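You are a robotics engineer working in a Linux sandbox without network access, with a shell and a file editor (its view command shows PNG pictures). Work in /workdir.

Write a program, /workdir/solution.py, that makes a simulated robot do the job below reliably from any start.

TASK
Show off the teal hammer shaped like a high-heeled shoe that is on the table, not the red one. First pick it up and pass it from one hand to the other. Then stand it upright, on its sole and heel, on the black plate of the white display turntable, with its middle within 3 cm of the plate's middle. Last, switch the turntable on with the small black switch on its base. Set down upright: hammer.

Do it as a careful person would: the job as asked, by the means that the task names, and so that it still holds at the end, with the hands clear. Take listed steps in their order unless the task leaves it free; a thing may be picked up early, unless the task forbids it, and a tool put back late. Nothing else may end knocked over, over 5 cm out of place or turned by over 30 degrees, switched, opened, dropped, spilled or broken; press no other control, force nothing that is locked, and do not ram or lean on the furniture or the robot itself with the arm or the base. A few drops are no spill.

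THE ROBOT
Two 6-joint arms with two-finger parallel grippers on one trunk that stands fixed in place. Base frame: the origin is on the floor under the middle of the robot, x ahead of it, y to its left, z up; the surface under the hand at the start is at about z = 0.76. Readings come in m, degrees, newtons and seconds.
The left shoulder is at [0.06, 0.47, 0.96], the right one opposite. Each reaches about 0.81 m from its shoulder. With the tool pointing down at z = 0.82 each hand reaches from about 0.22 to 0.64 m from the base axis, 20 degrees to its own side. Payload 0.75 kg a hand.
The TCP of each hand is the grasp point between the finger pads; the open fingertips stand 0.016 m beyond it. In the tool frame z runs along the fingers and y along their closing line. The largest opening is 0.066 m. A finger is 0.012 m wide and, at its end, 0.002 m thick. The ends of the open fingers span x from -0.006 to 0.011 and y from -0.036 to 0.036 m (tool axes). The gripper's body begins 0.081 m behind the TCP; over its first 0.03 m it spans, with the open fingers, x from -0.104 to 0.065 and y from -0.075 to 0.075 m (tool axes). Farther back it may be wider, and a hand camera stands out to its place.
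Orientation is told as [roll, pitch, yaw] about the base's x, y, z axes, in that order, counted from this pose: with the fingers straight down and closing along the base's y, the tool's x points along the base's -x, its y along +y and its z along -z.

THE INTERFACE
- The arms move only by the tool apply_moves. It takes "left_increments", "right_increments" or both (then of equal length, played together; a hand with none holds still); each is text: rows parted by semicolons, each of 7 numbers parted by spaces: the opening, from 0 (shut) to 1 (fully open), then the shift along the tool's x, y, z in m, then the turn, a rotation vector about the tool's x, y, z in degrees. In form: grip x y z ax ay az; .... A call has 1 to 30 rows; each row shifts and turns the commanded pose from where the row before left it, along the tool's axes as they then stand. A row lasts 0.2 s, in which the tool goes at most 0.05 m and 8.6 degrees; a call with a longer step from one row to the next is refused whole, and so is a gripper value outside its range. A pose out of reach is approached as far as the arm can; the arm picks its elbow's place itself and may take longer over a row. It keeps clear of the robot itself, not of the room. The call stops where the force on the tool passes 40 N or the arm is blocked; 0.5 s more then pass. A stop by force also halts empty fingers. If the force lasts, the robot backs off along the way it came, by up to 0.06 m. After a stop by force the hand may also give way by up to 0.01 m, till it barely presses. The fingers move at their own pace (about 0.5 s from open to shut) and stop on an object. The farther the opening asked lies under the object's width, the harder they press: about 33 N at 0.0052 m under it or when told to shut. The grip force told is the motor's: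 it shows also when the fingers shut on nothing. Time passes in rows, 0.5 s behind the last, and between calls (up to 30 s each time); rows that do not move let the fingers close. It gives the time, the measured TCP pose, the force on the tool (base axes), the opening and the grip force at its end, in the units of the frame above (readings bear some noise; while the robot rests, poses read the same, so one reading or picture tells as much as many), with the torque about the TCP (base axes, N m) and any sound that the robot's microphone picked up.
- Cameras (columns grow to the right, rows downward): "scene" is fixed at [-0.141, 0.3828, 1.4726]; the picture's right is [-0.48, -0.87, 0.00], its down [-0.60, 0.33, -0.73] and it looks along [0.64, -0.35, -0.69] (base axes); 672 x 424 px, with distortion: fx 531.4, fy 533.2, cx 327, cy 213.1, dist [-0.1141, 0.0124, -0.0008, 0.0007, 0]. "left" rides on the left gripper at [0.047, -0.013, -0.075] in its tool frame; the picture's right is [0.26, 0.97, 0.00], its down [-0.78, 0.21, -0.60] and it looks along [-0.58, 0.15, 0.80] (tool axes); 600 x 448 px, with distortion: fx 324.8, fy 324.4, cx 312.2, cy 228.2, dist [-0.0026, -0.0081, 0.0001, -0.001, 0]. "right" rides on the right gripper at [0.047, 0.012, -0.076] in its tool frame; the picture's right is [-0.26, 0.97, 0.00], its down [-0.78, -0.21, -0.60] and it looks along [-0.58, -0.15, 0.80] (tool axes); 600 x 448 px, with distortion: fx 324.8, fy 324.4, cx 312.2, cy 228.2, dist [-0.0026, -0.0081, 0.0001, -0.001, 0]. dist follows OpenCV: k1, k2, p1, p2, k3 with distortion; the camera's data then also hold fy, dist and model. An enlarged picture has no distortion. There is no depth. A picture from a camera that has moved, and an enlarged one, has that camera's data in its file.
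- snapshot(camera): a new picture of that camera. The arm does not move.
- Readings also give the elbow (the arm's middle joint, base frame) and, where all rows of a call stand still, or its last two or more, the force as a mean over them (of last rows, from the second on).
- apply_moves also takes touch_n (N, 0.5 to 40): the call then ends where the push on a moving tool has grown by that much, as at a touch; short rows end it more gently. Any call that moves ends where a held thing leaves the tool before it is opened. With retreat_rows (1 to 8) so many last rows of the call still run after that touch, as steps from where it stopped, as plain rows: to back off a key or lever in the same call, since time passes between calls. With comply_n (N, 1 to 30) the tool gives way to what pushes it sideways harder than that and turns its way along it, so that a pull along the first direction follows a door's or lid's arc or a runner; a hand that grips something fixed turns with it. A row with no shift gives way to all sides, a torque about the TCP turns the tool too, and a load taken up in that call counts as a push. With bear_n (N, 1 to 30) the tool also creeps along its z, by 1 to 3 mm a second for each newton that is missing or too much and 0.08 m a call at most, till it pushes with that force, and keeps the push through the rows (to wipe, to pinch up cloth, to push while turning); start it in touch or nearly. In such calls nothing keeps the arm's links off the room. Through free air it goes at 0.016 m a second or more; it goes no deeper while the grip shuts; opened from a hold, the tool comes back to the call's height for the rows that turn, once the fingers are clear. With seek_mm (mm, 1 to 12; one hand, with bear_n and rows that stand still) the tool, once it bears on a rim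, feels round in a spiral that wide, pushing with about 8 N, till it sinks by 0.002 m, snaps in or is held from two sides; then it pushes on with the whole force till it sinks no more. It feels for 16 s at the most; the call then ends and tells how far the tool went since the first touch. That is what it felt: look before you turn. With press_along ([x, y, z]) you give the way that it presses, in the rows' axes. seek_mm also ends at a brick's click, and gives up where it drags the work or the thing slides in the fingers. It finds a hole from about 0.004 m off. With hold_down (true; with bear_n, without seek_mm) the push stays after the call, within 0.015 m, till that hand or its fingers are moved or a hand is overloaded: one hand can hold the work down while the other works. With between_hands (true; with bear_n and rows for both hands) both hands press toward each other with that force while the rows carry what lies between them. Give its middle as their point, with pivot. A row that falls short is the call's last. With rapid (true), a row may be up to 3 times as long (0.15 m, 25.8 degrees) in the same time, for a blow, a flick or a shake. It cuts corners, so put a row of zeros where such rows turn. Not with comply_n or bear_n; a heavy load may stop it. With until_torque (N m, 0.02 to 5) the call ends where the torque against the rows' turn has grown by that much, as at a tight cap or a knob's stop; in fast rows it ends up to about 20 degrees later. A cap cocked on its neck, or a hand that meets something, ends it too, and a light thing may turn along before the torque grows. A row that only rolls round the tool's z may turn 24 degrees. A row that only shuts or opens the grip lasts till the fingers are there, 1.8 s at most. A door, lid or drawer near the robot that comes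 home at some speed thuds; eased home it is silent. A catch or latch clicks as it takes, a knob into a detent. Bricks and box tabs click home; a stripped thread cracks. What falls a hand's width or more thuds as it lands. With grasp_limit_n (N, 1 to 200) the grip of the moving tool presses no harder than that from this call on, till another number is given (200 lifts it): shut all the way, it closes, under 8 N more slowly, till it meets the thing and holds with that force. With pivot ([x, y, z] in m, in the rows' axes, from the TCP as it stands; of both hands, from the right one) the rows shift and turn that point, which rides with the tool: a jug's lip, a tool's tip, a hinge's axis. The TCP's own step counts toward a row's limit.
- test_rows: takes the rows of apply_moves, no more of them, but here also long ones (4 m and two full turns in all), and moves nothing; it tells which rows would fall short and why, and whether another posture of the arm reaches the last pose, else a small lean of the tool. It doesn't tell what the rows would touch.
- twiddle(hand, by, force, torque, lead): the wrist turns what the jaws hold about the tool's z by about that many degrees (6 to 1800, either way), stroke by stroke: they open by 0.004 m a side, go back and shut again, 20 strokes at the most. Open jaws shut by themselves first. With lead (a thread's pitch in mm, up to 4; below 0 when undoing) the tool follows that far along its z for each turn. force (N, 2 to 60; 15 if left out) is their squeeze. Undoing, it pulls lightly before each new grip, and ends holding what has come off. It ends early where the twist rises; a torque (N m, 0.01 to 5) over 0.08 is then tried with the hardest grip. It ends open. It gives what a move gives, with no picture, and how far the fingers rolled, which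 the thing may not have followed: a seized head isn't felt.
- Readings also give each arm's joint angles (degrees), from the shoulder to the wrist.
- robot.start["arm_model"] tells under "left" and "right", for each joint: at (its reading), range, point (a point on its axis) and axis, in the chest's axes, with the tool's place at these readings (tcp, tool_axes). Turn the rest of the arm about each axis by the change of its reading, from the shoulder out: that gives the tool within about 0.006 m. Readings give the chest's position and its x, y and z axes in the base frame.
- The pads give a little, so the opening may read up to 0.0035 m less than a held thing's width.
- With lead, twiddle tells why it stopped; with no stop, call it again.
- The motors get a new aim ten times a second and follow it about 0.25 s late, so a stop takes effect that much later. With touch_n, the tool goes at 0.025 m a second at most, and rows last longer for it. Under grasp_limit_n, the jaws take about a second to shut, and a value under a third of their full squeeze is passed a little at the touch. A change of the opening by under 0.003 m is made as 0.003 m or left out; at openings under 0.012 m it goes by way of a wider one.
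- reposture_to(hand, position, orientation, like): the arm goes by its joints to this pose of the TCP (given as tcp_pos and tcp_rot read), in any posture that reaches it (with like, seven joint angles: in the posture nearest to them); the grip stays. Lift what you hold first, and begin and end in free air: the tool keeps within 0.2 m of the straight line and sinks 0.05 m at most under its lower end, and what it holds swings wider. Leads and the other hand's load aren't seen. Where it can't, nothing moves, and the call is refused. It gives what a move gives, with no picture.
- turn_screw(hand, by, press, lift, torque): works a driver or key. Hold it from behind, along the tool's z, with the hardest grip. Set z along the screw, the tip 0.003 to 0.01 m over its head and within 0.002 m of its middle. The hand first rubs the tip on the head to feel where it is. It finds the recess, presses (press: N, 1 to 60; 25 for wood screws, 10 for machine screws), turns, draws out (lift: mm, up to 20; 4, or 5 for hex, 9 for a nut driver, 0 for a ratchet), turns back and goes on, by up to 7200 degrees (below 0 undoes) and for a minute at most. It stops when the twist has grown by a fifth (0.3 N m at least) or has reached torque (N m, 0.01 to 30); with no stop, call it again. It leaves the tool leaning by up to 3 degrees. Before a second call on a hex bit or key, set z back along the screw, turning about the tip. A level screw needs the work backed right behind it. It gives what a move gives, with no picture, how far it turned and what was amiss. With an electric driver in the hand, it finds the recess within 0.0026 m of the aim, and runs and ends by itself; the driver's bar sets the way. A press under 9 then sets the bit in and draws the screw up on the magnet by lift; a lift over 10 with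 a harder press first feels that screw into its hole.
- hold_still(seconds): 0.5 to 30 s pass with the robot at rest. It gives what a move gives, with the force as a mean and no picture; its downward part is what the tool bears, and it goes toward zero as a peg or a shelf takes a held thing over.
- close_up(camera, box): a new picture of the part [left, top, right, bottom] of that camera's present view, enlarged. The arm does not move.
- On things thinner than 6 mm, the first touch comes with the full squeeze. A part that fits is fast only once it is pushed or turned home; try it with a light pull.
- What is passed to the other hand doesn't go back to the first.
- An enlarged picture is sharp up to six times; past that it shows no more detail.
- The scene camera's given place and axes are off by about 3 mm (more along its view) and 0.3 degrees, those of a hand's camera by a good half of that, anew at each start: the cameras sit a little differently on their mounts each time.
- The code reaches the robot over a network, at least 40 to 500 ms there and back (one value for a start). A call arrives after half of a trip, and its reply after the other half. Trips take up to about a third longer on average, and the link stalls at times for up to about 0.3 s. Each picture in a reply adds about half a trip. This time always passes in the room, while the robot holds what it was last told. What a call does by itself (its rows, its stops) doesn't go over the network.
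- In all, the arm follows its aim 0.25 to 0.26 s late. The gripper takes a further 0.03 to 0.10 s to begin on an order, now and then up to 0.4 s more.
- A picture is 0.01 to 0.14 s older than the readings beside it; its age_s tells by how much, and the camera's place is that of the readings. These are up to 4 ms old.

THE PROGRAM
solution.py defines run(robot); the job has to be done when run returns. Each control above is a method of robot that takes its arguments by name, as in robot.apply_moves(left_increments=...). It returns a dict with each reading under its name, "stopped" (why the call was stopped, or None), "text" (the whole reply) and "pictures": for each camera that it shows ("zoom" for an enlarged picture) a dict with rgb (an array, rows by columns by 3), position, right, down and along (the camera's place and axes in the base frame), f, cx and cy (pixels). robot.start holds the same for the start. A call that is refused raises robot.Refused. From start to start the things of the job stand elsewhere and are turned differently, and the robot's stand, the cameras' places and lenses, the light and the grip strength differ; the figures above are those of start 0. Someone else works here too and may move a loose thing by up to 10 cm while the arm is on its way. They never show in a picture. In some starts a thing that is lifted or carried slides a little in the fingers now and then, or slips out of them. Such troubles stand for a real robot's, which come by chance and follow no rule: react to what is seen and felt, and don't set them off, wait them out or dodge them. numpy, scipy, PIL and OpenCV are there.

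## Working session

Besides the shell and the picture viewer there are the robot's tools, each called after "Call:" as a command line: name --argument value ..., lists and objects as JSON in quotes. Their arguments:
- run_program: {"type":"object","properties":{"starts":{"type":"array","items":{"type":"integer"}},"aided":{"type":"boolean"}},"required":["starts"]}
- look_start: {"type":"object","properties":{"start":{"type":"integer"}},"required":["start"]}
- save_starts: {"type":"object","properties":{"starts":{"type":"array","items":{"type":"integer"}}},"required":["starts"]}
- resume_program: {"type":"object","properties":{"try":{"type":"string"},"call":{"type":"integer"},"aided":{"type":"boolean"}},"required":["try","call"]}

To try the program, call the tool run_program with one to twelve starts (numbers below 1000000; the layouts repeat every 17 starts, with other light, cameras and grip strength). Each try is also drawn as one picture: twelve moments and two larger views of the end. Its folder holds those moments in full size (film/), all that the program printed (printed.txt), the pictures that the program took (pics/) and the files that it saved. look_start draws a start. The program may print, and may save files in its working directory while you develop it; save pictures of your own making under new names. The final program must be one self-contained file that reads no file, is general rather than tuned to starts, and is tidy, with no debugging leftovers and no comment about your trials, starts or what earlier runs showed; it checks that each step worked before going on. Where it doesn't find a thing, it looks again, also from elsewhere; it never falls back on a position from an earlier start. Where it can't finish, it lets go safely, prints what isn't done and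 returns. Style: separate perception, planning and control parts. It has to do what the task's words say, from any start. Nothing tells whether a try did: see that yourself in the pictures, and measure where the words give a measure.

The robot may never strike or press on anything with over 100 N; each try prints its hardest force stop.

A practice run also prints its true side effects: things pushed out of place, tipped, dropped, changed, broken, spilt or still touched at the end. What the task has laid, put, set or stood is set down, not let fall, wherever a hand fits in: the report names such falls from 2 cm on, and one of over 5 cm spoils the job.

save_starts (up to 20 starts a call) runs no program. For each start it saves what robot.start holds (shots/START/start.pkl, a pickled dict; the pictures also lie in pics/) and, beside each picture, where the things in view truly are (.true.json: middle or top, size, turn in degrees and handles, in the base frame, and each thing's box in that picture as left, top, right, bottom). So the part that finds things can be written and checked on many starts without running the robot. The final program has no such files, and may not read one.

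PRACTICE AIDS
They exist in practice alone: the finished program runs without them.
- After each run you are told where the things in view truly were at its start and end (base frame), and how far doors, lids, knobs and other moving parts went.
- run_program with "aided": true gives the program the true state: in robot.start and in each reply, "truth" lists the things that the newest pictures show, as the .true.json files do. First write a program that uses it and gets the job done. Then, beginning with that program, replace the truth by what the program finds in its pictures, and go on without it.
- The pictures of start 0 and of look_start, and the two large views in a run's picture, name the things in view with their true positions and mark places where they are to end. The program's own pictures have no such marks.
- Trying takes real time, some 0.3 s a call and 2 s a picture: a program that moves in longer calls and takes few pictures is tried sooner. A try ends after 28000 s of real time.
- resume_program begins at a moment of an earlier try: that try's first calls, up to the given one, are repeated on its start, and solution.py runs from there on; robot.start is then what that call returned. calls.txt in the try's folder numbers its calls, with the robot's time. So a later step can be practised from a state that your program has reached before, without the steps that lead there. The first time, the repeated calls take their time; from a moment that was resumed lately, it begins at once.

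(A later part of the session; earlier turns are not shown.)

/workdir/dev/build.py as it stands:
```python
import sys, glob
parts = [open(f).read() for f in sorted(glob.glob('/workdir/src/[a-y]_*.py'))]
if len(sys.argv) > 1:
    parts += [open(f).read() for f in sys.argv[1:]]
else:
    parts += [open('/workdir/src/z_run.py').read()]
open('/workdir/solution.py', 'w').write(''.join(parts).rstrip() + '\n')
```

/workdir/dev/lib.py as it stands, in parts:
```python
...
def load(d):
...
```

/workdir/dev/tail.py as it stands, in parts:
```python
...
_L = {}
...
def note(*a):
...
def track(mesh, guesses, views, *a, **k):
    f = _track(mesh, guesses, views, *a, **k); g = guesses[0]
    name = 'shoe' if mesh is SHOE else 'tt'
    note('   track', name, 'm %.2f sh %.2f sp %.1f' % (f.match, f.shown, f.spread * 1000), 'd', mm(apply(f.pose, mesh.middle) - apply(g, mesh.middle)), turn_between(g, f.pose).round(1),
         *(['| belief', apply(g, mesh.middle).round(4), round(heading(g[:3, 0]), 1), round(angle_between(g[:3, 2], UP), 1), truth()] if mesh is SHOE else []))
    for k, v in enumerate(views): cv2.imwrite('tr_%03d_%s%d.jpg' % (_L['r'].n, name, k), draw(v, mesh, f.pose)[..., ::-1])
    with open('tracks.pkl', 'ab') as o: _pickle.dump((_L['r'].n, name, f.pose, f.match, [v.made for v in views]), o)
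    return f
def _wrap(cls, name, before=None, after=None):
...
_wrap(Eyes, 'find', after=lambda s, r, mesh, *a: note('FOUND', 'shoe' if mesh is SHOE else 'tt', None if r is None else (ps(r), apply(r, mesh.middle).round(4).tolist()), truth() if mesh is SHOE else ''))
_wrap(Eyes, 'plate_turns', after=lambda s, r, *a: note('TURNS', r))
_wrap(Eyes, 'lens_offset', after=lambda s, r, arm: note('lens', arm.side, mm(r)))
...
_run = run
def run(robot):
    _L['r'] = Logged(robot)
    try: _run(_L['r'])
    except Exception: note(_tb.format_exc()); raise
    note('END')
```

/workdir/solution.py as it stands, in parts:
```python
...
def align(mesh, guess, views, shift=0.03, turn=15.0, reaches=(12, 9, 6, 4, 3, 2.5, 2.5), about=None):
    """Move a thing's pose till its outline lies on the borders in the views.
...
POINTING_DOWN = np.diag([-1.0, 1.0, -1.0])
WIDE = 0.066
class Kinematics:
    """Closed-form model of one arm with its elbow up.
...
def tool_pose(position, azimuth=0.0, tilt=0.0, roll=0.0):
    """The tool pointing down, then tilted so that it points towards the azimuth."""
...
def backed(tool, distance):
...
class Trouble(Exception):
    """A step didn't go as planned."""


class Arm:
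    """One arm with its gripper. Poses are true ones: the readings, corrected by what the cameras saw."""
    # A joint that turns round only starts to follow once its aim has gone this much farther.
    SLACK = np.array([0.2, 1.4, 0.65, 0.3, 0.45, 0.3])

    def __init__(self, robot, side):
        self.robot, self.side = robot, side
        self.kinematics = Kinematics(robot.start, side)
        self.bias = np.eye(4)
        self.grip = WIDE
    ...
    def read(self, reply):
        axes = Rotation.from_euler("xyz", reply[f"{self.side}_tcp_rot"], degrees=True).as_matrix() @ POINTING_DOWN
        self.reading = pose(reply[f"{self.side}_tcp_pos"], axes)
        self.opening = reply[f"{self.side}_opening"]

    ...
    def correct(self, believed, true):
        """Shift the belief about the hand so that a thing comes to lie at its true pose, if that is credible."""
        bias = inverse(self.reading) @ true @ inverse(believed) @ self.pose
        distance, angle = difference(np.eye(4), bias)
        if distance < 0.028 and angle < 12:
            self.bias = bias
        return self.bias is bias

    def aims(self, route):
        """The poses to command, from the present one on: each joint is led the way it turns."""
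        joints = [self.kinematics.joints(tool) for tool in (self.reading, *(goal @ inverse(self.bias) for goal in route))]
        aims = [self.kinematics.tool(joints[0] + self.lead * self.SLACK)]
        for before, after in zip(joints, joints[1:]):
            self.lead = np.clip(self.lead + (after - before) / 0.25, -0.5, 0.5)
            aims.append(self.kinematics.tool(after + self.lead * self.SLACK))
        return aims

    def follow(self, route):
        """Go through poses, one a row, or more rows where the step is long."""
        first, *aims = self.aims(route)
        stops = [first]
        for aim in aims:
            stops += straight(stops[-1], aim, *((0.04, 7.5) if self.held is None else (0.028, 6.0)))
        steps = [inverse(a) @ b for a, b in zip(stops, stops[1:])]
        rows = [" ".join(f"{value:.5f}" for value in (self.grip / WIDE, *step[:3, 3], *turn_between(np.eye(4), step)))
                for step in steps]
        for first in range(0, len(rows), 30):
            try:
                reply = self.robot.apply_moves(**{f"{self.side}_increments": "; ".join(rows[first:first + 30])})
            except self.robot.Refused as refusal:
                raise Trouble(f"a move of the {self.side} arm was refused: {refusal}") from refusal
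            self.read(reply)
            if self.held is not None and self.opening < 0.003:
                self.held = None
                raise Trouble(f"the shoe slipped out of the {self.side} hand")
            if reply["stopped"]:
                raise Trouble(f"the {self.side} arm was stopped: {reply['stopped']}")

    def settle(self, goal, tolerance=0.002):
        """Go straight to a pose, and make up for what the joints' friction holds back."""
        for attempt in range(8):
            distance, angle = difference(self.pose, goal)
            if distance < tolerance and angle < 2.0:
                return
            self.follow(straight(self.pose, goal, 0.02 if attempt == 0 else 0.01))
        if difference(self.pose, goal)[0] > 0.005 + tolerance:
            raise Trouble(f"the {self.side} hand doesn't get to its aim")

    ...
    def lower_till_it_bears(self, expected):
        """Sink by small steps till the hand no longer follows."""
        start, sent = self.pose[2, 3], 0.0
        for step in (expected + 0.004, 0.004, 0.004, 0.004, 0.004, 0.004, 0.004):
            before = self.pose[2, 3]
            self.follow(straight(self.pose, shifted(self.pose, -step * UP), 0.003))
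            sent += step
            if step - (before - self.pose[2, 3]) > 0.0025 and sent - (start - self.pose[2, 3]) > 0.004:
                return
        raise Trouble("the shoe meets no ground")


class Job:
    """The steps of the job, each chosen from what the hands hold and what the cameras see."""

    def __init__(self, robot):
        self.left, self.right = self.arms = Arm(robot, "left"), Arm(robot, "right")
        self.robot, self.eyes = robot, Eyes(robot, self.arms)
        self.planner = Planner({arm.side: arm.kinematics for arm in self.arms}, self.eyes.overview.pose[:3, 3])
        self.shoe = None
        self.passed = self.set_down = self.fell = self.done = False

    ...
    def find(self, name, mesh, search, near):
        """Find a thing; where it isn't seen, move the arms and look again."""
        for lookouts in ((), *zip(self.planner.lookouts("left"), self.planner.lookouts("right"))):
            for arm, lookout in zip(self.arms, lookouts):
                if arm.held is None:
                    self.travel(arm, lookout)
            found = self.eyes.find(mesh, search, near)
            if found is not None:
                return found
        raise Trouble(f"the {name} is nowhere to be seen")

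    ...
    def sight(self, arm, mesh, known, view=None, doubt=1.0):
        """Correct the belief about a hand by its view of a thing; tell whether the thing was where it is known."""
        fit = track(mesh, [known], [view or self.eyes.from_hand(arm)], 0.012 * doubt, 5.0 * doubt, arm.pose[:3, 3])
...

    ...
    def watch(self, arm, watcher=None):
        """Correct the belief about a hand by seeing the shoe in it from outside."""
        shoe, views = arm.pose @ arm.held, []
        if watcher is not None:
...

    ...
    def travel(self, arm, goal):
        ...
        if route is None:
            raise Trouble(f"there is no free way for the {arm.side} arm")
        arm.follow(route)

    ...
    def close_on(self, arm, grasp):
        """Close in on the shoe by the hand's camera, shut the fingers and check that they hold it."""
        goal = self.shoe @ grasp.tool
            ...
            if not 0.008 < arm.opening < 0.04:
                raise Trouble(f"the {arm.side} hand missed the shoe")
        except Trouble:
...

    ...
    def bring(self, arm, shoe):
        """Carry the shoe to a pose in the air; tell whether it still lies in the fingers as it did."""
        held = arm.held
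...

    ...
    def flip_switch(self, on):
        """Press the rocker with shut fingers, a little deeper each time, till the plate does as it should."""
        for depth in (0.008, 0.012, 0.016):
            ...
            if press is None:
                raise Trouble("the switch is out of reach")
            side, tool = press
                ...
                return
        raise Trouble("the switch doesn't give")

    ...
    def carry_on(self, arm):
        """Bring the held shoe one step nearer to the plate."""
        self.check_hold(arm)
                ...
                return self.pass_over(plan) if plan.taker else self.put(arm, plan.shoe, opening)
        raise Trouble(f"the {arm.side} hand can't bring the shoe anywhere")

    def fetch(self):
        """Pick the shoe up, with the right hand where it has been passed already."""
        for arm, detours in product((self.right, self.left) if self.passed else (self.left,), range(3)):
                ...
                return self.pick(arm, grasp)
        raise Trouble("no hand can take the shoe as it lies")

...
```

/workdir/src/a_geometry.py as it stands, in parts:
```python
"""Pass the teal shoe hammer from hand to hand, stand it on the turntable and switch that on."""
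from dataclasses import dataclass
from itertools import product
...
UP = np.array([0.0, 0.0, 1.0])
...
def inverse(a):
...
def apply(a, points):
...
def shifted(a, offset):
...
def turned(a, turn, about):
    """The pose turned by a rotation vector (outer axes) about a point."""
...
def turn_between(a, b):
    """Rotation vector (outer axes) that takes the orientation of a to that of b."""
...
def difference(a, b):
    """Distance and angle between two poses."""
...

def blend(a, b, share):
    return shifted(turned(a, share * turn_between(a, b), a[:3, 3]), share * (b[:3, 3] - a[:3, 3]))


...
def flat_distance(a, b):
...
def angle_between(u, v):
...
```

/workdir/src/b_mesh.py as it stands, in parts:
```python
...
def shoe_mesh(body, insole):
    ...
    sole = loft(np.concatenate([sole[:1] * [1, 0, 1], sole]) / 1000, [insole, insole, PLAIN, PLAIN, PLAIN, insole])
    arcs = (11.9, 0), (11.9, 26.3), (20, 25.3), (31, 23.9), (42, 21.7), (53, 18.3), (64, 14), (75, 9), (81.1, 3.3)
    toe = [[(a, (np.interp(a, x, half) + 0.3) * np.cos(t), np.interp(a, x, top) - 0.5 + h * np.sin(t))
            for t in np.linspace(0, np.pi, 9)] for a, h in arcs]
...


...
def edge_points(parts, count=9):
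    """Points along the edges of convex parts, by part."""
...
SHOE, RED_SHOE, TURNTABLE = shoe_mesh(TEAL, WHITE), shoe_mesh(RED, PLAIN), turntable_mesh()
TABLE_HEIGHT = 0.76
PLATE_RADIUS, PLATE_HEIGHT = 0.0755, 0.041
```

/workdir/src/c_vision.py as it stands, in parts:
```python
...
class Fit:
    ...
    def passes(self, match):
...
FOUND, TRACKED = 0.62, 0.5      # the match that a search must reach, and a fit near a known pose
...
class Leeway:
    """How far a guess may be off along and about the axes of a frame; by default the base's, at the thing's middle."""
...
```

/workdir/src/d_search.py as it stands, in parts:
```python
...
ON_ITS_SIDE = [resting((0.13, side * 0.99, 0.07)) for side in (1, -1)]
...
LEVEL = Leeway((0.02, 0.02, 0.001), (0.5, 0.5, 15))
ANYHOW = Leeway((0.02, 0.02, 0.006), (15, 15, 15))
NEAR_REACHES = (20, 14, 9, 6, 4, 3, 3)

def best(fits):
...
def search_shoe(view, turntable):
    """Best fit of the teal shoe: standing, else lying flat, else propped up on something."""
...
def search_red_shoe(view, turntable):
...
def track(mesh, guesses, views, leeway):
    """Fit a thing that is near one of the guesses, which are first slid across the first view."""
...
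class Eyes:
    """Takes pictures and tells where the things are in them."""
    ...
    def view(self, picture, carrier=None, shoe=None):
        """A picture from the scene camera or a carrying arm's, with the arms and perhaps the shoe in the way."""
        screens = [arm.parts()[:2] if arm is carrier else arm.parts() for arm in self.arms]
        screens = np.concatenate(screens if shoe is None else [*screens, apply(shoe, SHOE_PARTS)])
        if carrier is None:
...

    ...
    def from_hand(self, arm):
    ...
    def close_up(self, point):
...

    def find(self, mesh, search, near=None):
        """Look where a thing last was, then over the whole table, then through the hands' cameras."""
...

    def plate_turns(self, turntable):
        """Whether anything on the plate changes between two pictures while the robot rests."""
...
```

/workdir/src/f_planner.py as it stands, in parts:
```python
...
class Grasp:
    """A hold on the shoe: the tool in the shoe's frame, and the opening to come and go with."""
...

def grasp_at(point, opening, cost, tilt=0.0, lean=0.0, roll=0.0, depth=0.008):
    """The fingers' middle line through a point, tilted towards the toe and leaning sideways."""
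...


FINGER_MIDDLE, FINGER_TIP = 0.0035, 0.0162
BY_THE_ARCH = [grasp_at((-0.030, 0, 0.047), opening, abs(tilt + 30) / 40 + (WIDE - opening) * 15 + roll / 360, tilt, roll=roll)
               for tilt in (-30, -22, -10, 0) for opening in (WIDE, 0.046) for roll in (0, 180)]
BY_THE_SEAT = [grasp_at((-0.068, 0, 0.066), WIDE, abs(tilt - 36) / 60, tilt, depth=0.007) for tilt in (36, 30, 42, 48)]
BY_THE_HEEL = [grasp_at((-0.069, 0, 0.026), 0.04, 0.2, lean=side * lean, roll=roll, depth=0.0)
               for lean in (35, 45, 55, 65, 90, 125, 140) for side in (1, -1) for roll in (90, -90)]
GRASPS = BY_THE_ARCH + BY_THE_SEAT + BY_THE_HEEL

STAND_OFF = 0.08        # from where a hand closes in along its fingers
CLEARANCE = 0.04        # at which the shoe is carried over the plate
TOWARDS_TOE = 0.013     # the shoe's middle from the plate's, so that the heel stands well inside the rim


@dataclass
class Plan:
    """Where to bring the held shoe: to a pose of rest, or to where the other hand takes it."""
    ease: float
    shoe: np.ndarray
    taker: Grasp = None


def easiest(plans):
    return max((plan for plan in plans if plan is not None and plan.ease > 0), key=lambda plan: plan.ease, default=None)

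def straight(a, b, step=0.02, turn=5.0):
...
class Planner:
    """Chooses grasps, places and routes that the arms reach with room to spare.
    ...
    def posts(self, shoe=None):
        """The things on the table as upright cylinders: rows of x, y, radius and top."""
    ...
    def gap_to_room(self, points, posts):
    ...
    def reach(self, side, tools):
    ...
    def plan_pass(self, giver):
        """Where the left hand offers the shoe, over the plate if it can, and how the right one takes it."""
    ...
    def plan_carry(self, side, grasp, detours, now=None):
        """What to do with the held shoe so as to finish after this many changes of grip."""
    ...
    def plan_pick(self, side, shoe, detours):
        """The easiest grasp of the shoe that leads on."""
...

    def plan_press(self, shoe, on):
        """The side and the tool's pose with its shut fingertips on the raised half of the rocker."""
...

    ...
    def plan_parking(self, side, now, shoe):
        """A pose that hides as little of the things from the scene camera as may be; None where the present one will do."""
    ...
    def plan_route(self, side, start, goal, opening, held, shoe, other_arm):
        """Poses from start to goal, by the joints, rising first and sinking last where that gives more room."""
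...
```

View /workdir/dev/o.png

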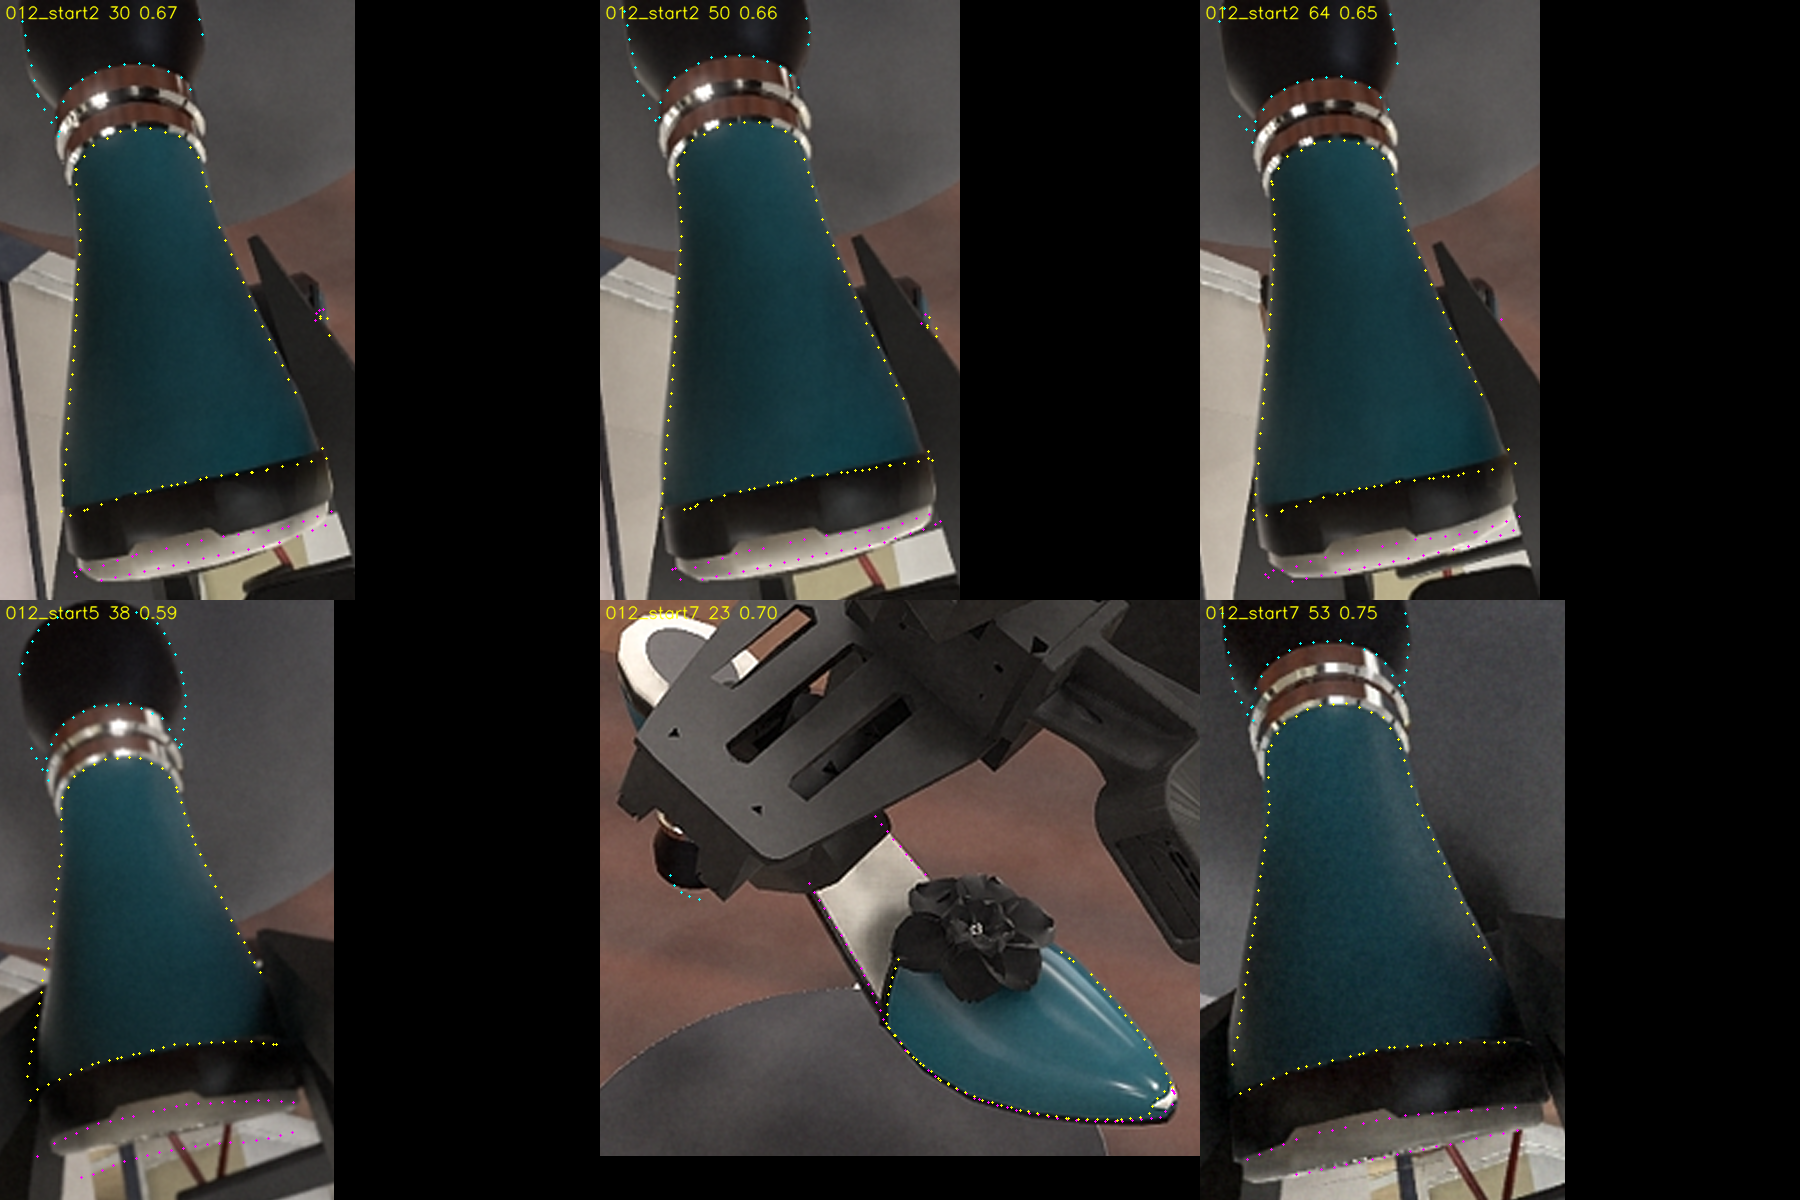

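```bash
cd /workdir && cat > dev/sub.py <<'E'
def sub(path, old, new, cnt=1):
    path='/workdir/'+path
    s=open(path).read(); assert s.count(old)>=1,(path,old); open(path,'w').write(s.replace(old,new) if cnt==0 else s.replace(old,new,cnt))
def between(path, start, end, new):
    path='/workdir/'+path
    s=open(path).read(); a=s.index(start); b=s.index(end,a) if end else len(s); open(path,'w').write(s[:a]+new+s[b:])
E
python3 - <<'E'
import sys; sys.path.insert(0,'/workdir/dev')
from sub import *
sub('src/b_mesh.py','arcs = (11.9, 0), (11.9, 26.3), (20, 25.3), (31, 23.9), (42, 21.7), (53, 18.3), (64, 14), (75, 9), (81.1, 3.3)','arcs = (11.9, 0), (11.9, 27.3), (20, 26.3), (31, 24.9), (42, 22.7), (53, 19.3), (64, 15), (75, 10), (81.1, 4.3)')
sub('src/b_mesh.py','top) - 0.5 + h','top) - 1.5 + h')
sub('src/d_search.py','NEAR_REACHES = (20, 14, 9, 6, 4, 3, 3)','NEAR_REACHES = (20, 14, 9, 6, 4.5, 4.5)')
E
cat > src/g_control.py <<'E'
# ======================================================================================
# Control
# ======================================================================================

class Trouble(Exception):
    """A step didn't go as planned."""


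class Arm:
    """One arm with its gripper. Poses are true ones: the readings, corrected by what the cameras saw."""
    # A joint that turns round only starts to follow once its aim has gone this much farther.
    SLACK = np.array([0.2, 1.4, 0.65, 0.3, 0.45, 0.3])

    def __init__(self, robot, side):
        self.robot, self.side = robot, side
        self.kinematics = Kinematics(robot.start, side)
        self.bias = np.eye(4)
        self.grip = WIDE
        self.held = None        # the shoe's pose in the tool's frame
        self.other = None
        self.lead = np.zeros(6)
        self.read(robot.start)

    def read(self, reply):
        axes = Rotation.from_euler("xyz", reply[f"{self.side}_tcp_rot"], degrees=True).as_matrix() @ POINTING_DOWN
        self.reading = pose(reply[f"{self.side}_tcp_pos"], axes)
        self.opening = reply[f"{self.side}_opening"]

    @property
    def pose(self):
        return self.reading @ self.bias

    def parts(self):
        return self.kinematics.parts(self.pose, self.opening)

    def correct(self, believed, true):
        """Shift the belief about the hand so that a thing comes to lie at its true pose, if that is credible."""
        bias = inverse(self.reading) @ true @ inverse(believed) @ self.pose
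        distance, angle = difference(np.eye(4), bias)
        if distance < 0.035 and angle < 14:
            self.bias = bias
        return self.bias is bias

    def aims(self, route):
        """The poses to command, from the present one on: each joint is led the way it turns."""
        readings = [self.reading, *(goal @ inverse(self.bias) for goal in route)]
        joints = [self.kinematics.joints(tool) for tool in readings]
        aims = [self.kinematics.tool(joints[0] + self.lead * self.SLACK)]
        for before, after in zip(joints, joints[1:]):
            self.lead = np.clip(self.lead + (after - before) / 0.25, -0.5, 0.5)
            aims.append(self.kinematics.tool(after + self.lead * self.SLACK))
        return aims

    def send(self, rows):
        try:
            reply = self.robot.apply_moves(**{f"{self.side}_increments": "; ".join(rows)})
        except self.robot.Refused as refusal:
            raise Trouble(f"a move of the {self.side} arm was refused: {refusal}") from refusal
        self.read(reply)
        self.other.read(reply)
        for arm in (self, self.other):
            if arm.held is not None and arm.opening < 0.003:
                arm.held = None
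                raise Trouble(f"the shoe has left the {arm.side} hand")
        if reply["stopped"]:
            raise Trouble(f"the {self.side} arm was stopped: {reply['stopped']}")

    def follow(self, route):
        """Go through poses, one a row, or more rows where the step is long."""
        first, *aims = self.aims(route)
        stops = [first]
        for aim in aims:
            stops += straight(stops[-1], aim, *((0.04, 7.5) if self.held is None else (0.028, 6.0)))
        steps = [inverse(a) @ b for a, b in zip(stops, stops[1:])]
        rows = [(self.grip / WIDE, *step[:3, 3], *turn_between(np.eye(4), step)) for step in steps]
        rows = [" ".join(f"{value:.5f}" for value in row) for row in rows]
        for first in range(0, len(rows), 30):
            self.send(rows[first:first + 30])

    def settle(self, goal, tolerance):
        """Go straight to a pose, and make up for what the joints' friction holds back."""
        for attempt in range(8):
            distance, angle = difference(self.pose, goal)
            if distance < tolerance and angle < 2.0:
                return
            self.follow(straight(self.pose, goal, 0.02 if attempt == 0 else 0.01))
        if difference(self.pose, goal)[0] > 0.005 + tolerance:
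            raise Trouble(f"the {self.side} hand doesn't get to its aim")

    def back_off(self, distance=STAND_OFF):
        self.follow(straight(self.pose, backed(self.pose, distance)))

    def set_grip(self, opening):
        if opening > 0:
            self.held = None
        if opening != self.grip:
            self.grip = opening
            self.follow([self.pose] * 2)

    def lower_till_it_bears(self, expected):
        """Sink by small steps till the hand no longer follows."""
        start, sent = self.pose[2, 3], 0.0
        for step in [expected + 0.004] + [0.004] * 6:
            before = self.pose[2, 3]
            self.follow(straight(self.pose, shifted(self.pose, -step * UP), 0.003))
            sent += step
            if step - (before - self.pose[2, 3]) > 0.0025 and sent - (start - self.pose[2, 3]) > 0.004:
                return
        raise Trouble("the shoe meets no ground")


class Job:
    """The steps of the job, each chosen from what the hands hold and what the cameras see."""

    def __init__(self, robot):
        self.left, self.right = self.arms = Arm(robot, "left"), Arm(robot, "right")
        self.left.other, self.right.other = self.right, self.left
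        self.eyes = Eyes(robot, self.arms)
        self.planner = Planner({arm.side: arm.kinematics for arm in self.arms}, self.eyes.overview.pose[:3, 3])
        self.shoe = None
        self.passed = self.set_down = self.shown = self.running = False

    @property
    def holder(self):
        return next((arm for arm in (self.right, self.left) if arm.held is not None), None)

    @property
    def done(self):
        return self.shown and self.running

    # ---- looking ----

    def find(self, name, mesh, search, near):
        """Find a thing; where it isn't seen, move the empty hands and look again."""
        for lookouts in ((), *zip(self.planner.lookouts("left"), self.planner.lookouts("right"))):
            for arm, lookout in zip(self.arms, lookouts):
                if arm.held is None:
                    self.travel(arm, lookout)
            found = self.eyes.find(mesh, search, near)
            if found is not None:
                return found
        raise Trouble(f"the {name} is nowhere to be seen")

    def find_turntable(self):
        """Find the turntable anew unless it stands where it did; tell whether it does."""
        known = self.planner.turntable
        if known is not None and self.eyes.confirm(TURNTABLE, known):
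            return True
        self.planner.turntable = self.find("turntable", TURNTABLE, search_turntable, known)
        return known is not None and close(known, self.planner.turntable, 0.008, 6)

    def find_shoe(self):
        turntable = self.planner.turntable
        self.shoe = self.find("teal shoe", SHOE, lambda view: search_shoe(view, turntable), self.shoe)
        if self.planner.first_place is None:
            self.planner.first_place = self.shoe[:2, 3]
        top = turntable[:3, 3] + PLATE_HEIGHT * UP
        self.shown = (self.passed and self.set_down and angle_between(self.shoe[:3, 2], UP) < 8
                      and abs(self.shoe[2, 3] - top[2]) < 0.01 and flat_distance(self.shoe[:3, 3], top) < 0.025)

    def find_red_shoe(self):
        self.sight(self.right, TURNTABLE, self.planner.turntable)
        views = self.eyes.overview, self.eyes.from_hand(self.right)
        fit = best(search_red_shoe(view, self.planner.turntable) for view in views)
        self.planner.red_shoe = fit.pose if fit.passes(FOUND) else None

    def sight(self, arm, mesh, known, view=None, doubt=1.0):
        """Correct the belief about a hand by its view of a thing; tell whether the thing was where it is known."""
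        fit = track(mesh, [known], [view or self.eyes.from_hand(arm)], Leeway(0.015 * doubt, 5 * doubt, arm.pose))
        return fit.passes(TRACKED) and arm.correct(fit.pose, known)

    def check_hold(self, arm):
        """See how the shoe lies in the fingers, between which it may have slid or swung."""
        tool = arm.pose
        guesses = [turned(shifted(tool @ arm.held, -sunk * UP), swung * tool[:3, 1], tool[:3, 3])
                   for sunk in (0, 0.012, 0.024) for swung in sorted(range(-60, 61, 15), key=abs)]
        fit = track(SHOE, guesses, [self.eyes.from_hand(arm)], Leeway((0.008, 0.003, 0.008), (3, 8, 3), tool))
        if fit.passes(TRACKED):
            arm.held = inverse(tool) @ fit.pose

    def watch(self, arm):
        """Correct the belief about a hand by seeing the shoe in it from outside."""
        shoe, watcher, views = arm.pose @ arm.held, arm.other, []
        if flat_distance(watcher.pose[:3, 3], self.planner.turntable[:3, 3]) < 0.15:
            picture = self.eyes.picture(watcher.side)
            if self.sight(watcher, TURNTABLE, self.planner.turntable, self.eyes.view(picture, watcher, shoe)):
                views.append(self.eyes.view(picture, watcher))
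        views.append(self.eyes.close_up(apply(shoe, SHOE.middle)))
        fit = track(SHOE, [shoe], views, Leeway(0.01, 4, arm.pose))
        if fit.passes(TRACKED):
            arm.correct(shoe, fit.pose)

    # ---- moving ----

    def travel(self, arm, goal):
        other = arm.other
        shoe = None if arm.held is not None else self.shoe if other.held is None else other.pose @ other.held
        route = self.planner.plan_route(arm.side, arm.pose, goal, arm.opening, arm.held, shoe, other.parts())
        if route is None:
            raise Trouble(f"there is no free way for the {arm.side} arm")
        arm.follow(route)

    def park(self, arm):
        """Take an empty hand up, away from the things and out of the scene camera's sight of them."""
        if arm.pose[2, 3] < TABLE_HEIGHT + 0.1:
            arm.back_off()
        spot = self.planner.plan_parking(arm.side, arm.pose, self.shoe)
        if spot is not None:
            self.travel(arm, spot)

    def close_on(self, arm, grasp):
        """Close in on the shoe by the hand's camera, shut the fingers and check that they hold it."""
        goal = self.shoe @ grasp.tool
        stages = (STAND_OFF, 0.012, 1.2), (0.05, 0.005, 0.6), (0.025, 0.003, 0.3), (0, 0.002, 0.2)
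        try:
            for distance, tolerance, doubt in stages:
                arm.settle(backed(goal, distance), tolerance)
                if not self.sight(arm, SHOE, self.shoe, doubt=doubt):
                    raise Trouble("the shoe isn't seen where it was")
            arm.settle(goal, 0.0025)
            arm.set_grip(0.0)
            if not 0.008 < arm.opening < 0.04:
                raise Trouble(f"the {arm.side} hand missed the shoe")
        except Trouble:
            arm.set_grip(grasp.opening)
            arm.back_off(max(0.0, STAND_OFF - difference(arm.pose, goal)[0]))
            raise
        arm.held = inverse(arm.pose) @ self.shoe

    def pick(self, arm, grasp):
        self.set_down = False
        arm.set_grip(grasp.opening)
        self.travel(arm, backed(self.shoe @ grasp.tool, STAND_OFF))
        self.close_on(arm, grasp)
        self.check_hold(arm)
        rise = self.planner.turntable[2, 3] + PLATE_HEIGHT + CLEARANCE - apply(self.shoe, SHOE.vertices)[:, 2].min()
        arm.follow(straight(arm.pose, shifted(arm.pose, (rise + 0.01) * UP), 0.015))

    def bring(self, arm, shoe):
        """Carry the shoe to a pose in the air; tell whether it still lies in the fingers as it did."""
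        held = arm.held
        self.travel(arm, shoe @ inverse(held))
        self.check_hold(arm)
        return close(held, arm.held, 0.01, 6)

    def pass_over(self, plan):
        left, right = self.arms
        if not (self.bring(left, plan.shoe) and self.find_turntable()):
            return
        self.watch(left)
        left.settle(plan.shoe @ inverse(left.held), 0.006)
        self.shoe = left.pose @ left.held
        right.set_grip(plan.taker.opening)
        self.travel(right, backed(self.shoe @ plan.taker.tool, STAND_OFF))
        self.close_on(right, plan.taker)
        left.set_grip(WIDE)
        self.passed = True
        left.back_off()

    def put(self, arm, place, opening):
        """Set the shoe down, checking on the way that it and the turntable are as the plan has them."""
        if not self.bring(arm, shifted(place, CLEARANCE * UP)):
            return
        self.watch(arm)
        arm.settle(shifted(place, 0.018 * UP) @ inverse(arm.held), 0.004)
        if not self.find_turntable():
            return
        self.check_hold(arm)
        self.watch(arm)
        arm.settle(shifted(place, 0.006 * UP) @ inverse(arm.held), 0.003)
        arm.lower_till_it_bears(0.006)
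        self.shoe, self.set_down = place, True
        arm.set_grip(opening)
        arm.back_off()

    def flip_switch(self, on):
        """Press the rocker with shut fingers, a little deeper each time, till the plate does as it should."""
        for depth in (0.008, 0.012, 0.016):
            press = self.planner.plan_press(self.shoe, on)
            if press is None:
                raise Trouble("the switch is out of reach")
            side, tool = press
            arm = self.left if side == "left" else self.right
            self.park(arm.other)
            arm.set_grip(0.0)
            above = shifted(tool, 0.005 * UP)
            self.travel(arm, backed(above, STAND_OFF))
            for distance, tolerance, doubt in ((0.06, 0.008, 1), (0.03, 0.004, 0.6), (0.01, 0.003, 0.4)):
                arm.settle(backed(above, distance), tolerance)
                if not self.sight(arm, TURNTABLE, self.planner.turntable, doubt=doubt):
                    raise Trouble("the turntable isn't seen where it was")
            arm.settle(above, 0.002)
            bottom = shifted(arm.pose, (tool[2, 3] - depth - arm.pose[2, 3]) * UP)
            clear = shifted(arm.pose, 0.015 * UP)
            arm.follow([*straight(arm.pose, bottom, 0.005), bottom, bottom, clear, backed(clear, STAND_OFF)])
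            self.park(arm)
            self.running = self.eyes.plate_turns(self.planner.turntable)
            if self.running == on:
                return
        raise Trouble("the switch doesn't give")

    # ---- deciding ----

    def carry_on(self, arm):
        """Bring the held shoe one step nearer to the plate."""
        self.check_hold(arm)
        grasp = held_by(inverse(arm.held))
        for detours in range(3):
            plan = self.planner.plan_carry(arm.side, grasp, detours, arm.pose @ arm.held)
            if plan is not None:
                return self.pass_over(plan) if plan.taker else self.put(arm, plan.shoe, grasp.opening)
        raise Trouble(f"the {arm.side} hand can't bring the shoe anywhere")

    def fetch(self):
        """Pick the shoe up, with the right hand where it has been passed already."""
        for arm, detours in product((self.right, self.left) if self.passed else (self.left,), range(3)):
            grasp = self.planner.plan_pick(arm.side, self.shoe, detours)
            if grasp is not None:
                self.park(arm.other)
                self.passed = arm is self.right
                return self.pick(arm, grasp)
        raise Trouble("no hand can take the shoe as it lies")

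    def survey(self):
        """With both hands empty: see where the things are and whether the plate turns."""
        if self.shoe is None:
            self.find_turntable()
            self.find_red_shoe()
        else:
            for arm in sorted(self.arms, key=lambda arm: -arm.pose[2, 3]):
                self.park(arm)
            self.find_turntable()
            self.running = self.eyes.plate_turns(self.planner.turntable)
        self.find_shoe()

    def advance(self):
        """Take the next step."""
        if self.holder is not None:
            return self.carry_on(self.holder)
        self.survey()
        if self.shown != self.running:
            self.flip_switch(on=self.shown)
            self.find_turntable()
            self.find_shoe()
        elif not self.shown:
            self.fetch()

    def give_up(self):
        """Put down what is held, take the hands away and tell what is left to do."""
        arm = self.holder
        with suppress(Trouble):
            if arm is not None:
                place = self.planner.plan_unload(arm.side, arm.pose, arm.held)
                self.travel(arm, shifted(place, CLEARANCE * UP) @ inverse(arm.held))
                arm.lower_till_it_bears(CLEARANCE)
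                self.shoe = place
                arm.set_grip(held_by(inverse(arm.held)).opening)
        for arm in self.arms:
            with suppress(Trouble):
                if arm.held is None and self.planner.turntable is not None:
                    self.park(arm)
        steps = {"passing the shoe from hand to hand": self.passed, "standing it on the plate": self.shown,
                 "switching the turntable on": self.done}
        print("Not done:", ", ".join(step for step, done in steps.items() if not done) + ".")


E
cat > src/z_run.py <<'E'
def run(robot):
    job = Job(robot)
    troubles = 0
    for _ in range(MOST_STEPS):
        try:
            job.advance()
        except Trouble as trouble:
            print(f"Trouble: {trouble}.")
            troubles += 1
        if job.done:
            print("The shoe has been passed and stands on the turning plate.")
            return
        if troubles == MOST_TROUBLES:
            break
    job.give_up()
E
python3 - <<'E'
import sys; sys.path.insert(0,'/workdir/dev')
from sub import *
sub('src/z_run.py','def run(robot):','MOST_STEPS, MOST_TROUBLES = 60, 20\n\n\ndef run(robot):')
sub('src/a_geometry.py','from dataclasses','from contextlib import suppress\nfrom dataclasses')
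sub('src/a_geometry.py','def blend(','''def close(a, b, distance, angle):
    return all(np.less(difference(a, b), (distance, angle)))


def blend(''')
sub('src/d_search.py','''    def find(self, mesh, search, near=None):''','''    def confirm(self, mesh, known):
        """Whether the scene camera sees a thing at rest where it is known."""
        fit = align(mesh, known, [self.close_up(apply(known, mesh.middle))], LEVEL)
        return fit.passes(FOUND) and close(known, fit.pose, 0.006, 5)

    def find(self, mesh, search, near=None):''')
sub('src/d_search.py','''        """A picture from the scene camera or a carrying arm's, with the arms and perhaps the shoe in the way."""
        screens = [arm.parts()[:2] if arm is carrier else arm.parts() for arm in self.arms]
''','''        """A picture from the scene camera or a carrying arm's, with the arms and perhaps the shoe in the way."""
        screens = [arm.parts()[:2] if arm is carrier else arm.parts() for arm in self.arms]
''')
between('src/f_planner.py','def grasp_at','STAND_OFF = ','''FINGER_MIDDLE, FINGER_TIP = 0.0035, 0.0162
NARROW = 0.04


def grasp_at(point, opening, cost, tilt=0.0, lean=0.0, roll=0.0, depth=0.008):
    """The fingers' middle line through a point, tilted towards the toe and leaning sideways."""
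    tool = pose(point, (lean, 0, 0)) @ tool_pose((0, 0, 0), 0, tilt, roll) @ pose((-FINGER_MIDDLE, 0, depth))
    return Grasp(tool, opening, cost)


def held_by(tool):
    """The grasp of a tool that holds the shoe; fingers under the arch have less room to open."""
    return Grasp(tool, WIDE if abs(tool[1, 1]) > 0.7 else NARROW)


BY_THE_ARCH = [grasp_at((-0.030, 0, 0.047), opening, abs(tilt + 30) / 40 + cost + roll / 360, tilt, roll=roll)
               for tilt in (-30, -22, -10, 0) for opening, cost in ((WIDE, 0), (0.046, 0.3)) for roll in (0, 180)]
BY_THE_SEAT = [grasp_at((-0.068, 0, 0.066), WIDE, abs(tilt - 36) / 60, tilt, depth=0.007) for tilt in (36, 30, 42, 48)]
BY_THE_HEEL = [grasp_at((-0.069, 0, 0.024), NARROW, 0.2, lean=side * lean, roll=roll, depth=-0.008)
               for lean in (35, 45, 55, 65, 90, 125, 140) for side in (1, -1) for roll in (90, -90)]
GRASPS = BY_THE_ARCH + BY_THE_SEAT + BY_THE_HEEL

''')
sub('src/f_planner.py','''    def plan_press(self''','''    def plan_unload(self, side, tool, held):
        """The nearest pose of rest on the table, as the shoe now hangs, that keeps farthest from the other things."""
        shoe = tool @ held
        sunk = shifted(shoe, (self.turntable[2, 3] - apply(shoe, SHOE.vertices)[:, 2].min()) * UP)
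        outwards = 1 if side == "left" else -1
        places = [shifted(sunk, (back, outwards * aside, 0))
                  for aside in (0, 0.07, 0.14, 0.21, 0.28) for back in (0, -0.07, -0.14)]

        def ease(place):
            gap = self.gap_to_room(apply(place, SHOE.vertices) + 0.02 * UP, self.posts())
            return min(self.reach(side, [place @ inverse(held)]), gap / 0.018)

        return max(places, key=ease)

    def plan_press(self''')
sub('dev/tail.py',"""'m %.2f sh %.2f sp %.1f' % (f.match, f.shown, f.spread * 1000)""","""'m %.2f sh %.2f' % (f.match, f.shown)""")
sub('dev/tail.py',"_wrap(Eyes, 'plate_turns'","_wrap(Eyes, 'confirm', after=lambda s, r, *a: note('confirm', r))\n_wrap(Eyes, 'plate_turns'")
sub('dev/tail.py',"    for k, v in enumerate(views): cv2","    _L['k'] = _L.get('k', 0) + 1\n    for k, v in enumerate(views): cv2")
E
python3 dev/build.py src/z_run.py dev/tail.py && python3 -c "
import solution" && cat dev/t_plan.py
```

```text
import sys; sys.path.insert(0,'/workdir/dev')
from lib import *
import json, time
for i in map(int, sys.argv[1:]):
    s = pickle.load(open(f'shots/{i}/start.pkl','rb'))
    tr={'truth':json.load(open(f'shots/{i}/pics/000_scene.true.json'))['things']}
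    tt=thing(tr,'turntable top'); sh=thing(tr,'shoe hammer')
    K={k:Kinematics(s,k) for k in ('left','right')}; P=Planner(K); P.turntable=pose((*tt['top'][:2],.76),(0,0,180)); S=pose((*sh['centre'][:2],.76)); P.first_place=S[:2,3]
    t0=time.time(); g=P.plan_pick('left',S,0); t1=time.time()
    if g is None: print(i,'none',S[:2,3],tt['top']); continue
    p=P.plan_pass(g)
    print(i,S[:2,3],tt['top'][:2],'g',[k for k,x in enumerate(GRASPS) if x is g],'%.2f'%P.ease('left',S,g),'pass %.2f'%p.ease,p.shoe[:3,3].round(3),round(heading(p.shoe[:3,0])),round(angle_between(p.shoe[:3,2],UP)),[k for k,x in enumerate(BY_THE_SEAT) if x is p.taker],'t %.1f'%(t1-t0), P.plan_press(p.shoe,True)[0])
```

```bash
cd /workdir && cat > dev/t_plan.py <<'E'
import sys; sys.path.insert(0,'/workdir/dev')
from lib import *
import json, time
s = pickle.load(open('shots/1/start.pkl','rb'))
K={k:Kinematics(s,k) for k in ('left','right')}
def planner(tt,first=(0.45,0.32),yaw=180):
    P=Planner(K,np.array([-0.14,0.38,1.47])); P.turntable=pose((*tt,.76),(0,0,yaw)); P.first_place=np.array(first); return P
def tryit(P,side,S):
    for d in range(3):
        g=P.plan_pick(side,S,d)
        if g is not None: return str(d)
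    return '-'
mode=sys.argv[1]
if mode=='tt':
    for x in (0.37,0.42,0.47,0.52,0.55,0.58,0.62):
        row=[]
        for y in (-0.05,0,0.05,0.1,0.15,0.2,0.25):
            P=planner((x,y)); t=time.time(); p=P.plan_pass(BY_THE_ARCH[0]); pr=P.plan_press(None,True)
            row.append('%s/%s'%('----' if p is None else '%.2f'%p.ease, '-' if pr is None else pr[0][0]))
        print(x,*row)
if mode=='up':
    P=planner((0.47,0.05))
    for x in (0.28,0.35,0.45,0.53,0.58,0.62):
        t=time.time()
        print(x,*[''.join(tryit(P,'left',pose((x,y,.76),(0,0,a))) for a in (-30,0,30)) for y in (0.18,0.28,0.39,0.49)],round(time.time()-t,1))
if mode=='lie':
    P=planner((0.47,0.05))
    for side,spot in (('left',(0.4,0.3,.76)),('left',(0.52,0.33,.76)),('right',(0.47,0.05,.801)),('right',(0.45,-0.09,.76)),('right',(0.47,0.19,.76))):
        for rest in ON_ITS_SIDE:
            t=time.time()
            print(side,spot,''.join(tryit(P,side,pose(spot,(0,0,a))@rest) for a in range(0,360,30)),round(time.time()-t,1),flush=True)
E
timeout 500 python3 dev/t_plan.py tt; timeout 200 python3 dev/t_plan.py up
```

```text
0.37 1.00/l 1.00/l 1.00/l 1.00/l 1.00/l 0.61/l 0.12/l
0.42 0.80/r 1.00/l 1.00/l 1.00/l 0.80/l 0.40/l ----/l
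0.47 0.56/r 0.85/r 1.00/l 0.96/l 0.56/l 0.10/l ----/l
0.52 0.31/r 0.41/r 0.48/l 0.53/l 0.28/l ----/l ----/l
0.55 0.20/r 0.24/r 0.30/l 0.23/l ----/l ----/l ----/l
0.58 0.09/r 0.13/r 0.12/l 0.10/l ----/l ----/l ----/l
0.62 ----/r ----/r ----/l ----/l ----/l ----/l ----/l
0.28 000 000 000 000 3.6
0.35 000 000 000 000 3.6
0.45 000 000 000 000 3.6
0.53 000 000 000 000 2.6
0.58 111 000 000 000 2.0
0.62 111 111 000 000 2.9
```

```bash
cd /workdir && timeout 550 python3 dev/t_plan.py lie
```

```text
left (0.4, 0.3, 0.76) ------------ 0.7
left (0.4, 0.3, 0.76) ------------ 0.6
left (0.52, 0.33, 0.76) ------------ 0.6
left (0.52, 0.33, 0.76) ------------ 0.6
right (0.47, 0.05, 0.801) 000-------00 1.3
right (0.47, 0.05, 0.801) --0000------ 1.5
right (0.45, -0.09, 0.76) ------------ 0.5
right (0.45, -0.09, 0.76) ------------ 0.5
right (0.47, 0.19, 0.76) ------------ 0.3
right (0.47, 0.19, 0.76) ------------ 0.3
```

```bash
cd /workdir && cat > dev/k2.py <<'E'
import sys; sys.argv=['','x']; exec(open('/workdir/dev/t_plan.py').read())
P=planner((0.47,0.05))
rest=ON_ITS_SIDE[0]; print(rest, apply(rest,[(-0.069,0,0.024),(-0.069,0,0.008),(-0.069,0,0.06),(-0.03,0,0.047)]))
for a in (90,):
  S=pose((0.4,0.3,.76),(0,0,a))@rest
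  for g in BY_THE_HEEL:
    tool=S@g.tool
    if tool[2,2]>-0.3: continue
    parts=K['left'].parts(tool,g.opening); pts=edge_points(parts)
    print(tool[:3,2].round(2),tool[2,0].round(2),'reach %.2f'%P.reach('left',[tool]),(pts[...,2].min(1)-0.76).round(3), round(P.ease('left',S,g),2))
E
python3 dev/k2.py
```

```text
[[ 0.9915 -0.1296 -0.0092 -0.0003]
 [ 0.      0.0705 -0.9975  0.0379]
 [ 0.1299  0.9891  0.0699  0.02  ]
 [ 0.      0.      0.      1.    ]] [[-0.0689  0.014   0.0127]
 [-0.0688  0.03    0.0116]
 [-0.0693 -0.0219  0.0152]
 [-0.0305 -0.0089  0.0194]]
[-0.78  0.08 -0.62] -0.77 reach 0.23 [0.001 0.006 0.034 0.008 0.089 0.062 0.115 0.149] -0.9
[-0.78  0.08 -0.62] 0.77 reach 0.15 [ 0.006  0.001  0.034  0.08  -0.022  0.052  0.11   0.15 ] -0.9
[-0.66  0.1  -0.75] -0.65 reach 0.59 [0.001 0.006 0.049 0.025 0.097 0.08  0.141 0.147] -0.12
[-0.66  0.1  -0.75] 0.65 reach 0.52 [0.006 0.001 0.049 0.085 0.002 0.072 0.136 0.147] -0.46
[-0.51  0.11 -0.85] -0.51 reach 0.90 [0.    0.006 0.063 0.041 0.101 0.096 0.163 0.145] -0.13
[-0.51  0.11 -0.85] 0.51 reach 0.86 [0.006 0.    0.063 0.088 0.027 0.09  0.159 0.145] -0.13
[-0.36  0.12 -0.93] -0.35 reach 1.00 [0.001 0.006 0.074 0.056 0.103 0.109 0.179 0.144] -0.12
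[-0.36  0.12 -0.93] 0.35 reach 1.00 [0.006 0.001 0.074 0.089 0.052 0.105 0.176 0.144] -0.12
[ 0.07  0.13 -0.99] 0.07 reach 1.00 [0.001 0.007 0.089 0.085 0.09  0.123 0.194 0.144] -0.05
[ 0.07  0.13 -0.99] -0.07 reach 1.00 [0.007 0.001 0.089 0.078 0.1   0.124 0.194 0.144] -0.04
[ 0.63  0.1  -0.77] 0.62 reach 1.00 [0.    0.006 0.052 0.086 0.007 0.076 0.155 0.144] -0.13
[ 0.63  0.1  -0.77] -0.62 reach 1.00 [0.006 0.001 0.052 0.028 0.098 0.084 0.159 0.144] -0.12
[ 0.81  0.08 -0.58] 0.8 reach 1.00 [ 0.001  0.007  0.029  0.078 -0.03   0.046  0.121  0.143] -3.14
[ 0.81  0.08 -0.58] -0.8 reach 0.92 [0.007 0.001 0.029 0.003 0.087 0.057 0.126 0.143] -0.4
```

```bash
cd /workdir && python3 - <<'E'
import sys; sys.path.insert(0,'/workdir/dev')
from sub import *
sub('src/f_planner.py','''def grasp_at(point, opening, cost, tilt=0.0, lean=0.0, roll=0.0, depth=0.008):
    """The fingers' middle line through a point, tilted towards the toe and leaning sideways."""
    tool = pose(point, (lean, 0, 0)) @ tool_pose((0, 0, 0), 0, tilt, roll) @ pose((-FINGER_MIDDLE, 0, depth))
    return Grasp(tool, opening, cost)
''','''def grasp_at(point, depth, azimuth, tilt, roll, opening, cost):
    """The fingers' middle line through a point of the shoe, with the TCP a depth beyond it."""
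    return Grasp(tool_pose(point, azimuth, tilt, roll) @ pose((-FINGER_MIDDLE, 0, depth)), opening, cost)
''')
between('src/f_planner.py','BY_THE_ARCH = ','GRASPS = ','''BY_THE_ARCH = [grasp_at((-0.030, 0, 0.047), 0.008, 0, tilt, roll, opening, (tilt + 30) / 40 + cost + roll / 360)
               for tilt in (-30, -22, -10, 0) for opening, cost in ((WIDE, 0), (0.046, 0.3)) for roll in (0, 180)]
BY_THE_SEAT = [grasp_at((-0.068, 0, 0.066), 0.007, 0, tilt, 0, WIDE, abs(tilt - 36) / 60)
               for tilt in (36, 30, 42, 48, 58, 70)]
BY_THE_HEEL = [grasp_at((-0.069, 0, 0.024), -0.009, azimuth, tilt, roll, NARROW, 0.2)
               for tilt in (35, 45, 55, 65, 90, 125) for azimuth in (97.5, -97.5) for roll in (0, 180)]
''')
E
timeout 250 python3 dev/t_plan.py lie;  timeout 250 python3 dev/t_plan.py tt; python3 dev/build.py src/z_run.py dev/tail.py
```

```text
left (0.4, 0.3, 0.76) 000000000000 6.0
0.37 1.00/l 1.00/l 1.00/l 1.00/l 1.00/l 0.61/l 0.18/l
0.42 0.80/r 1.00/l 1.00/l 1.00/l 0.80/l 0.40/l 0.01/l
0.47 0.56/r 0.85/r 1.00/l 0.96/l 0.56/l 0.16/l ----/l
0.52 0.31/r 0.41/r 0.48/l 0.53/l 0.28/l ----/l ----/l
0.55 0.20/r 0.24/r 0.30/l 0.25/l 0.07/l ----/l ----/l
0.58 0.09/r 0.13/r 0.12/l 0.10/l 0.00/l ----/l ----/l
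0.62 ----/r 0.01/r ----/l ----/l ----/l ----/l ----/l
```

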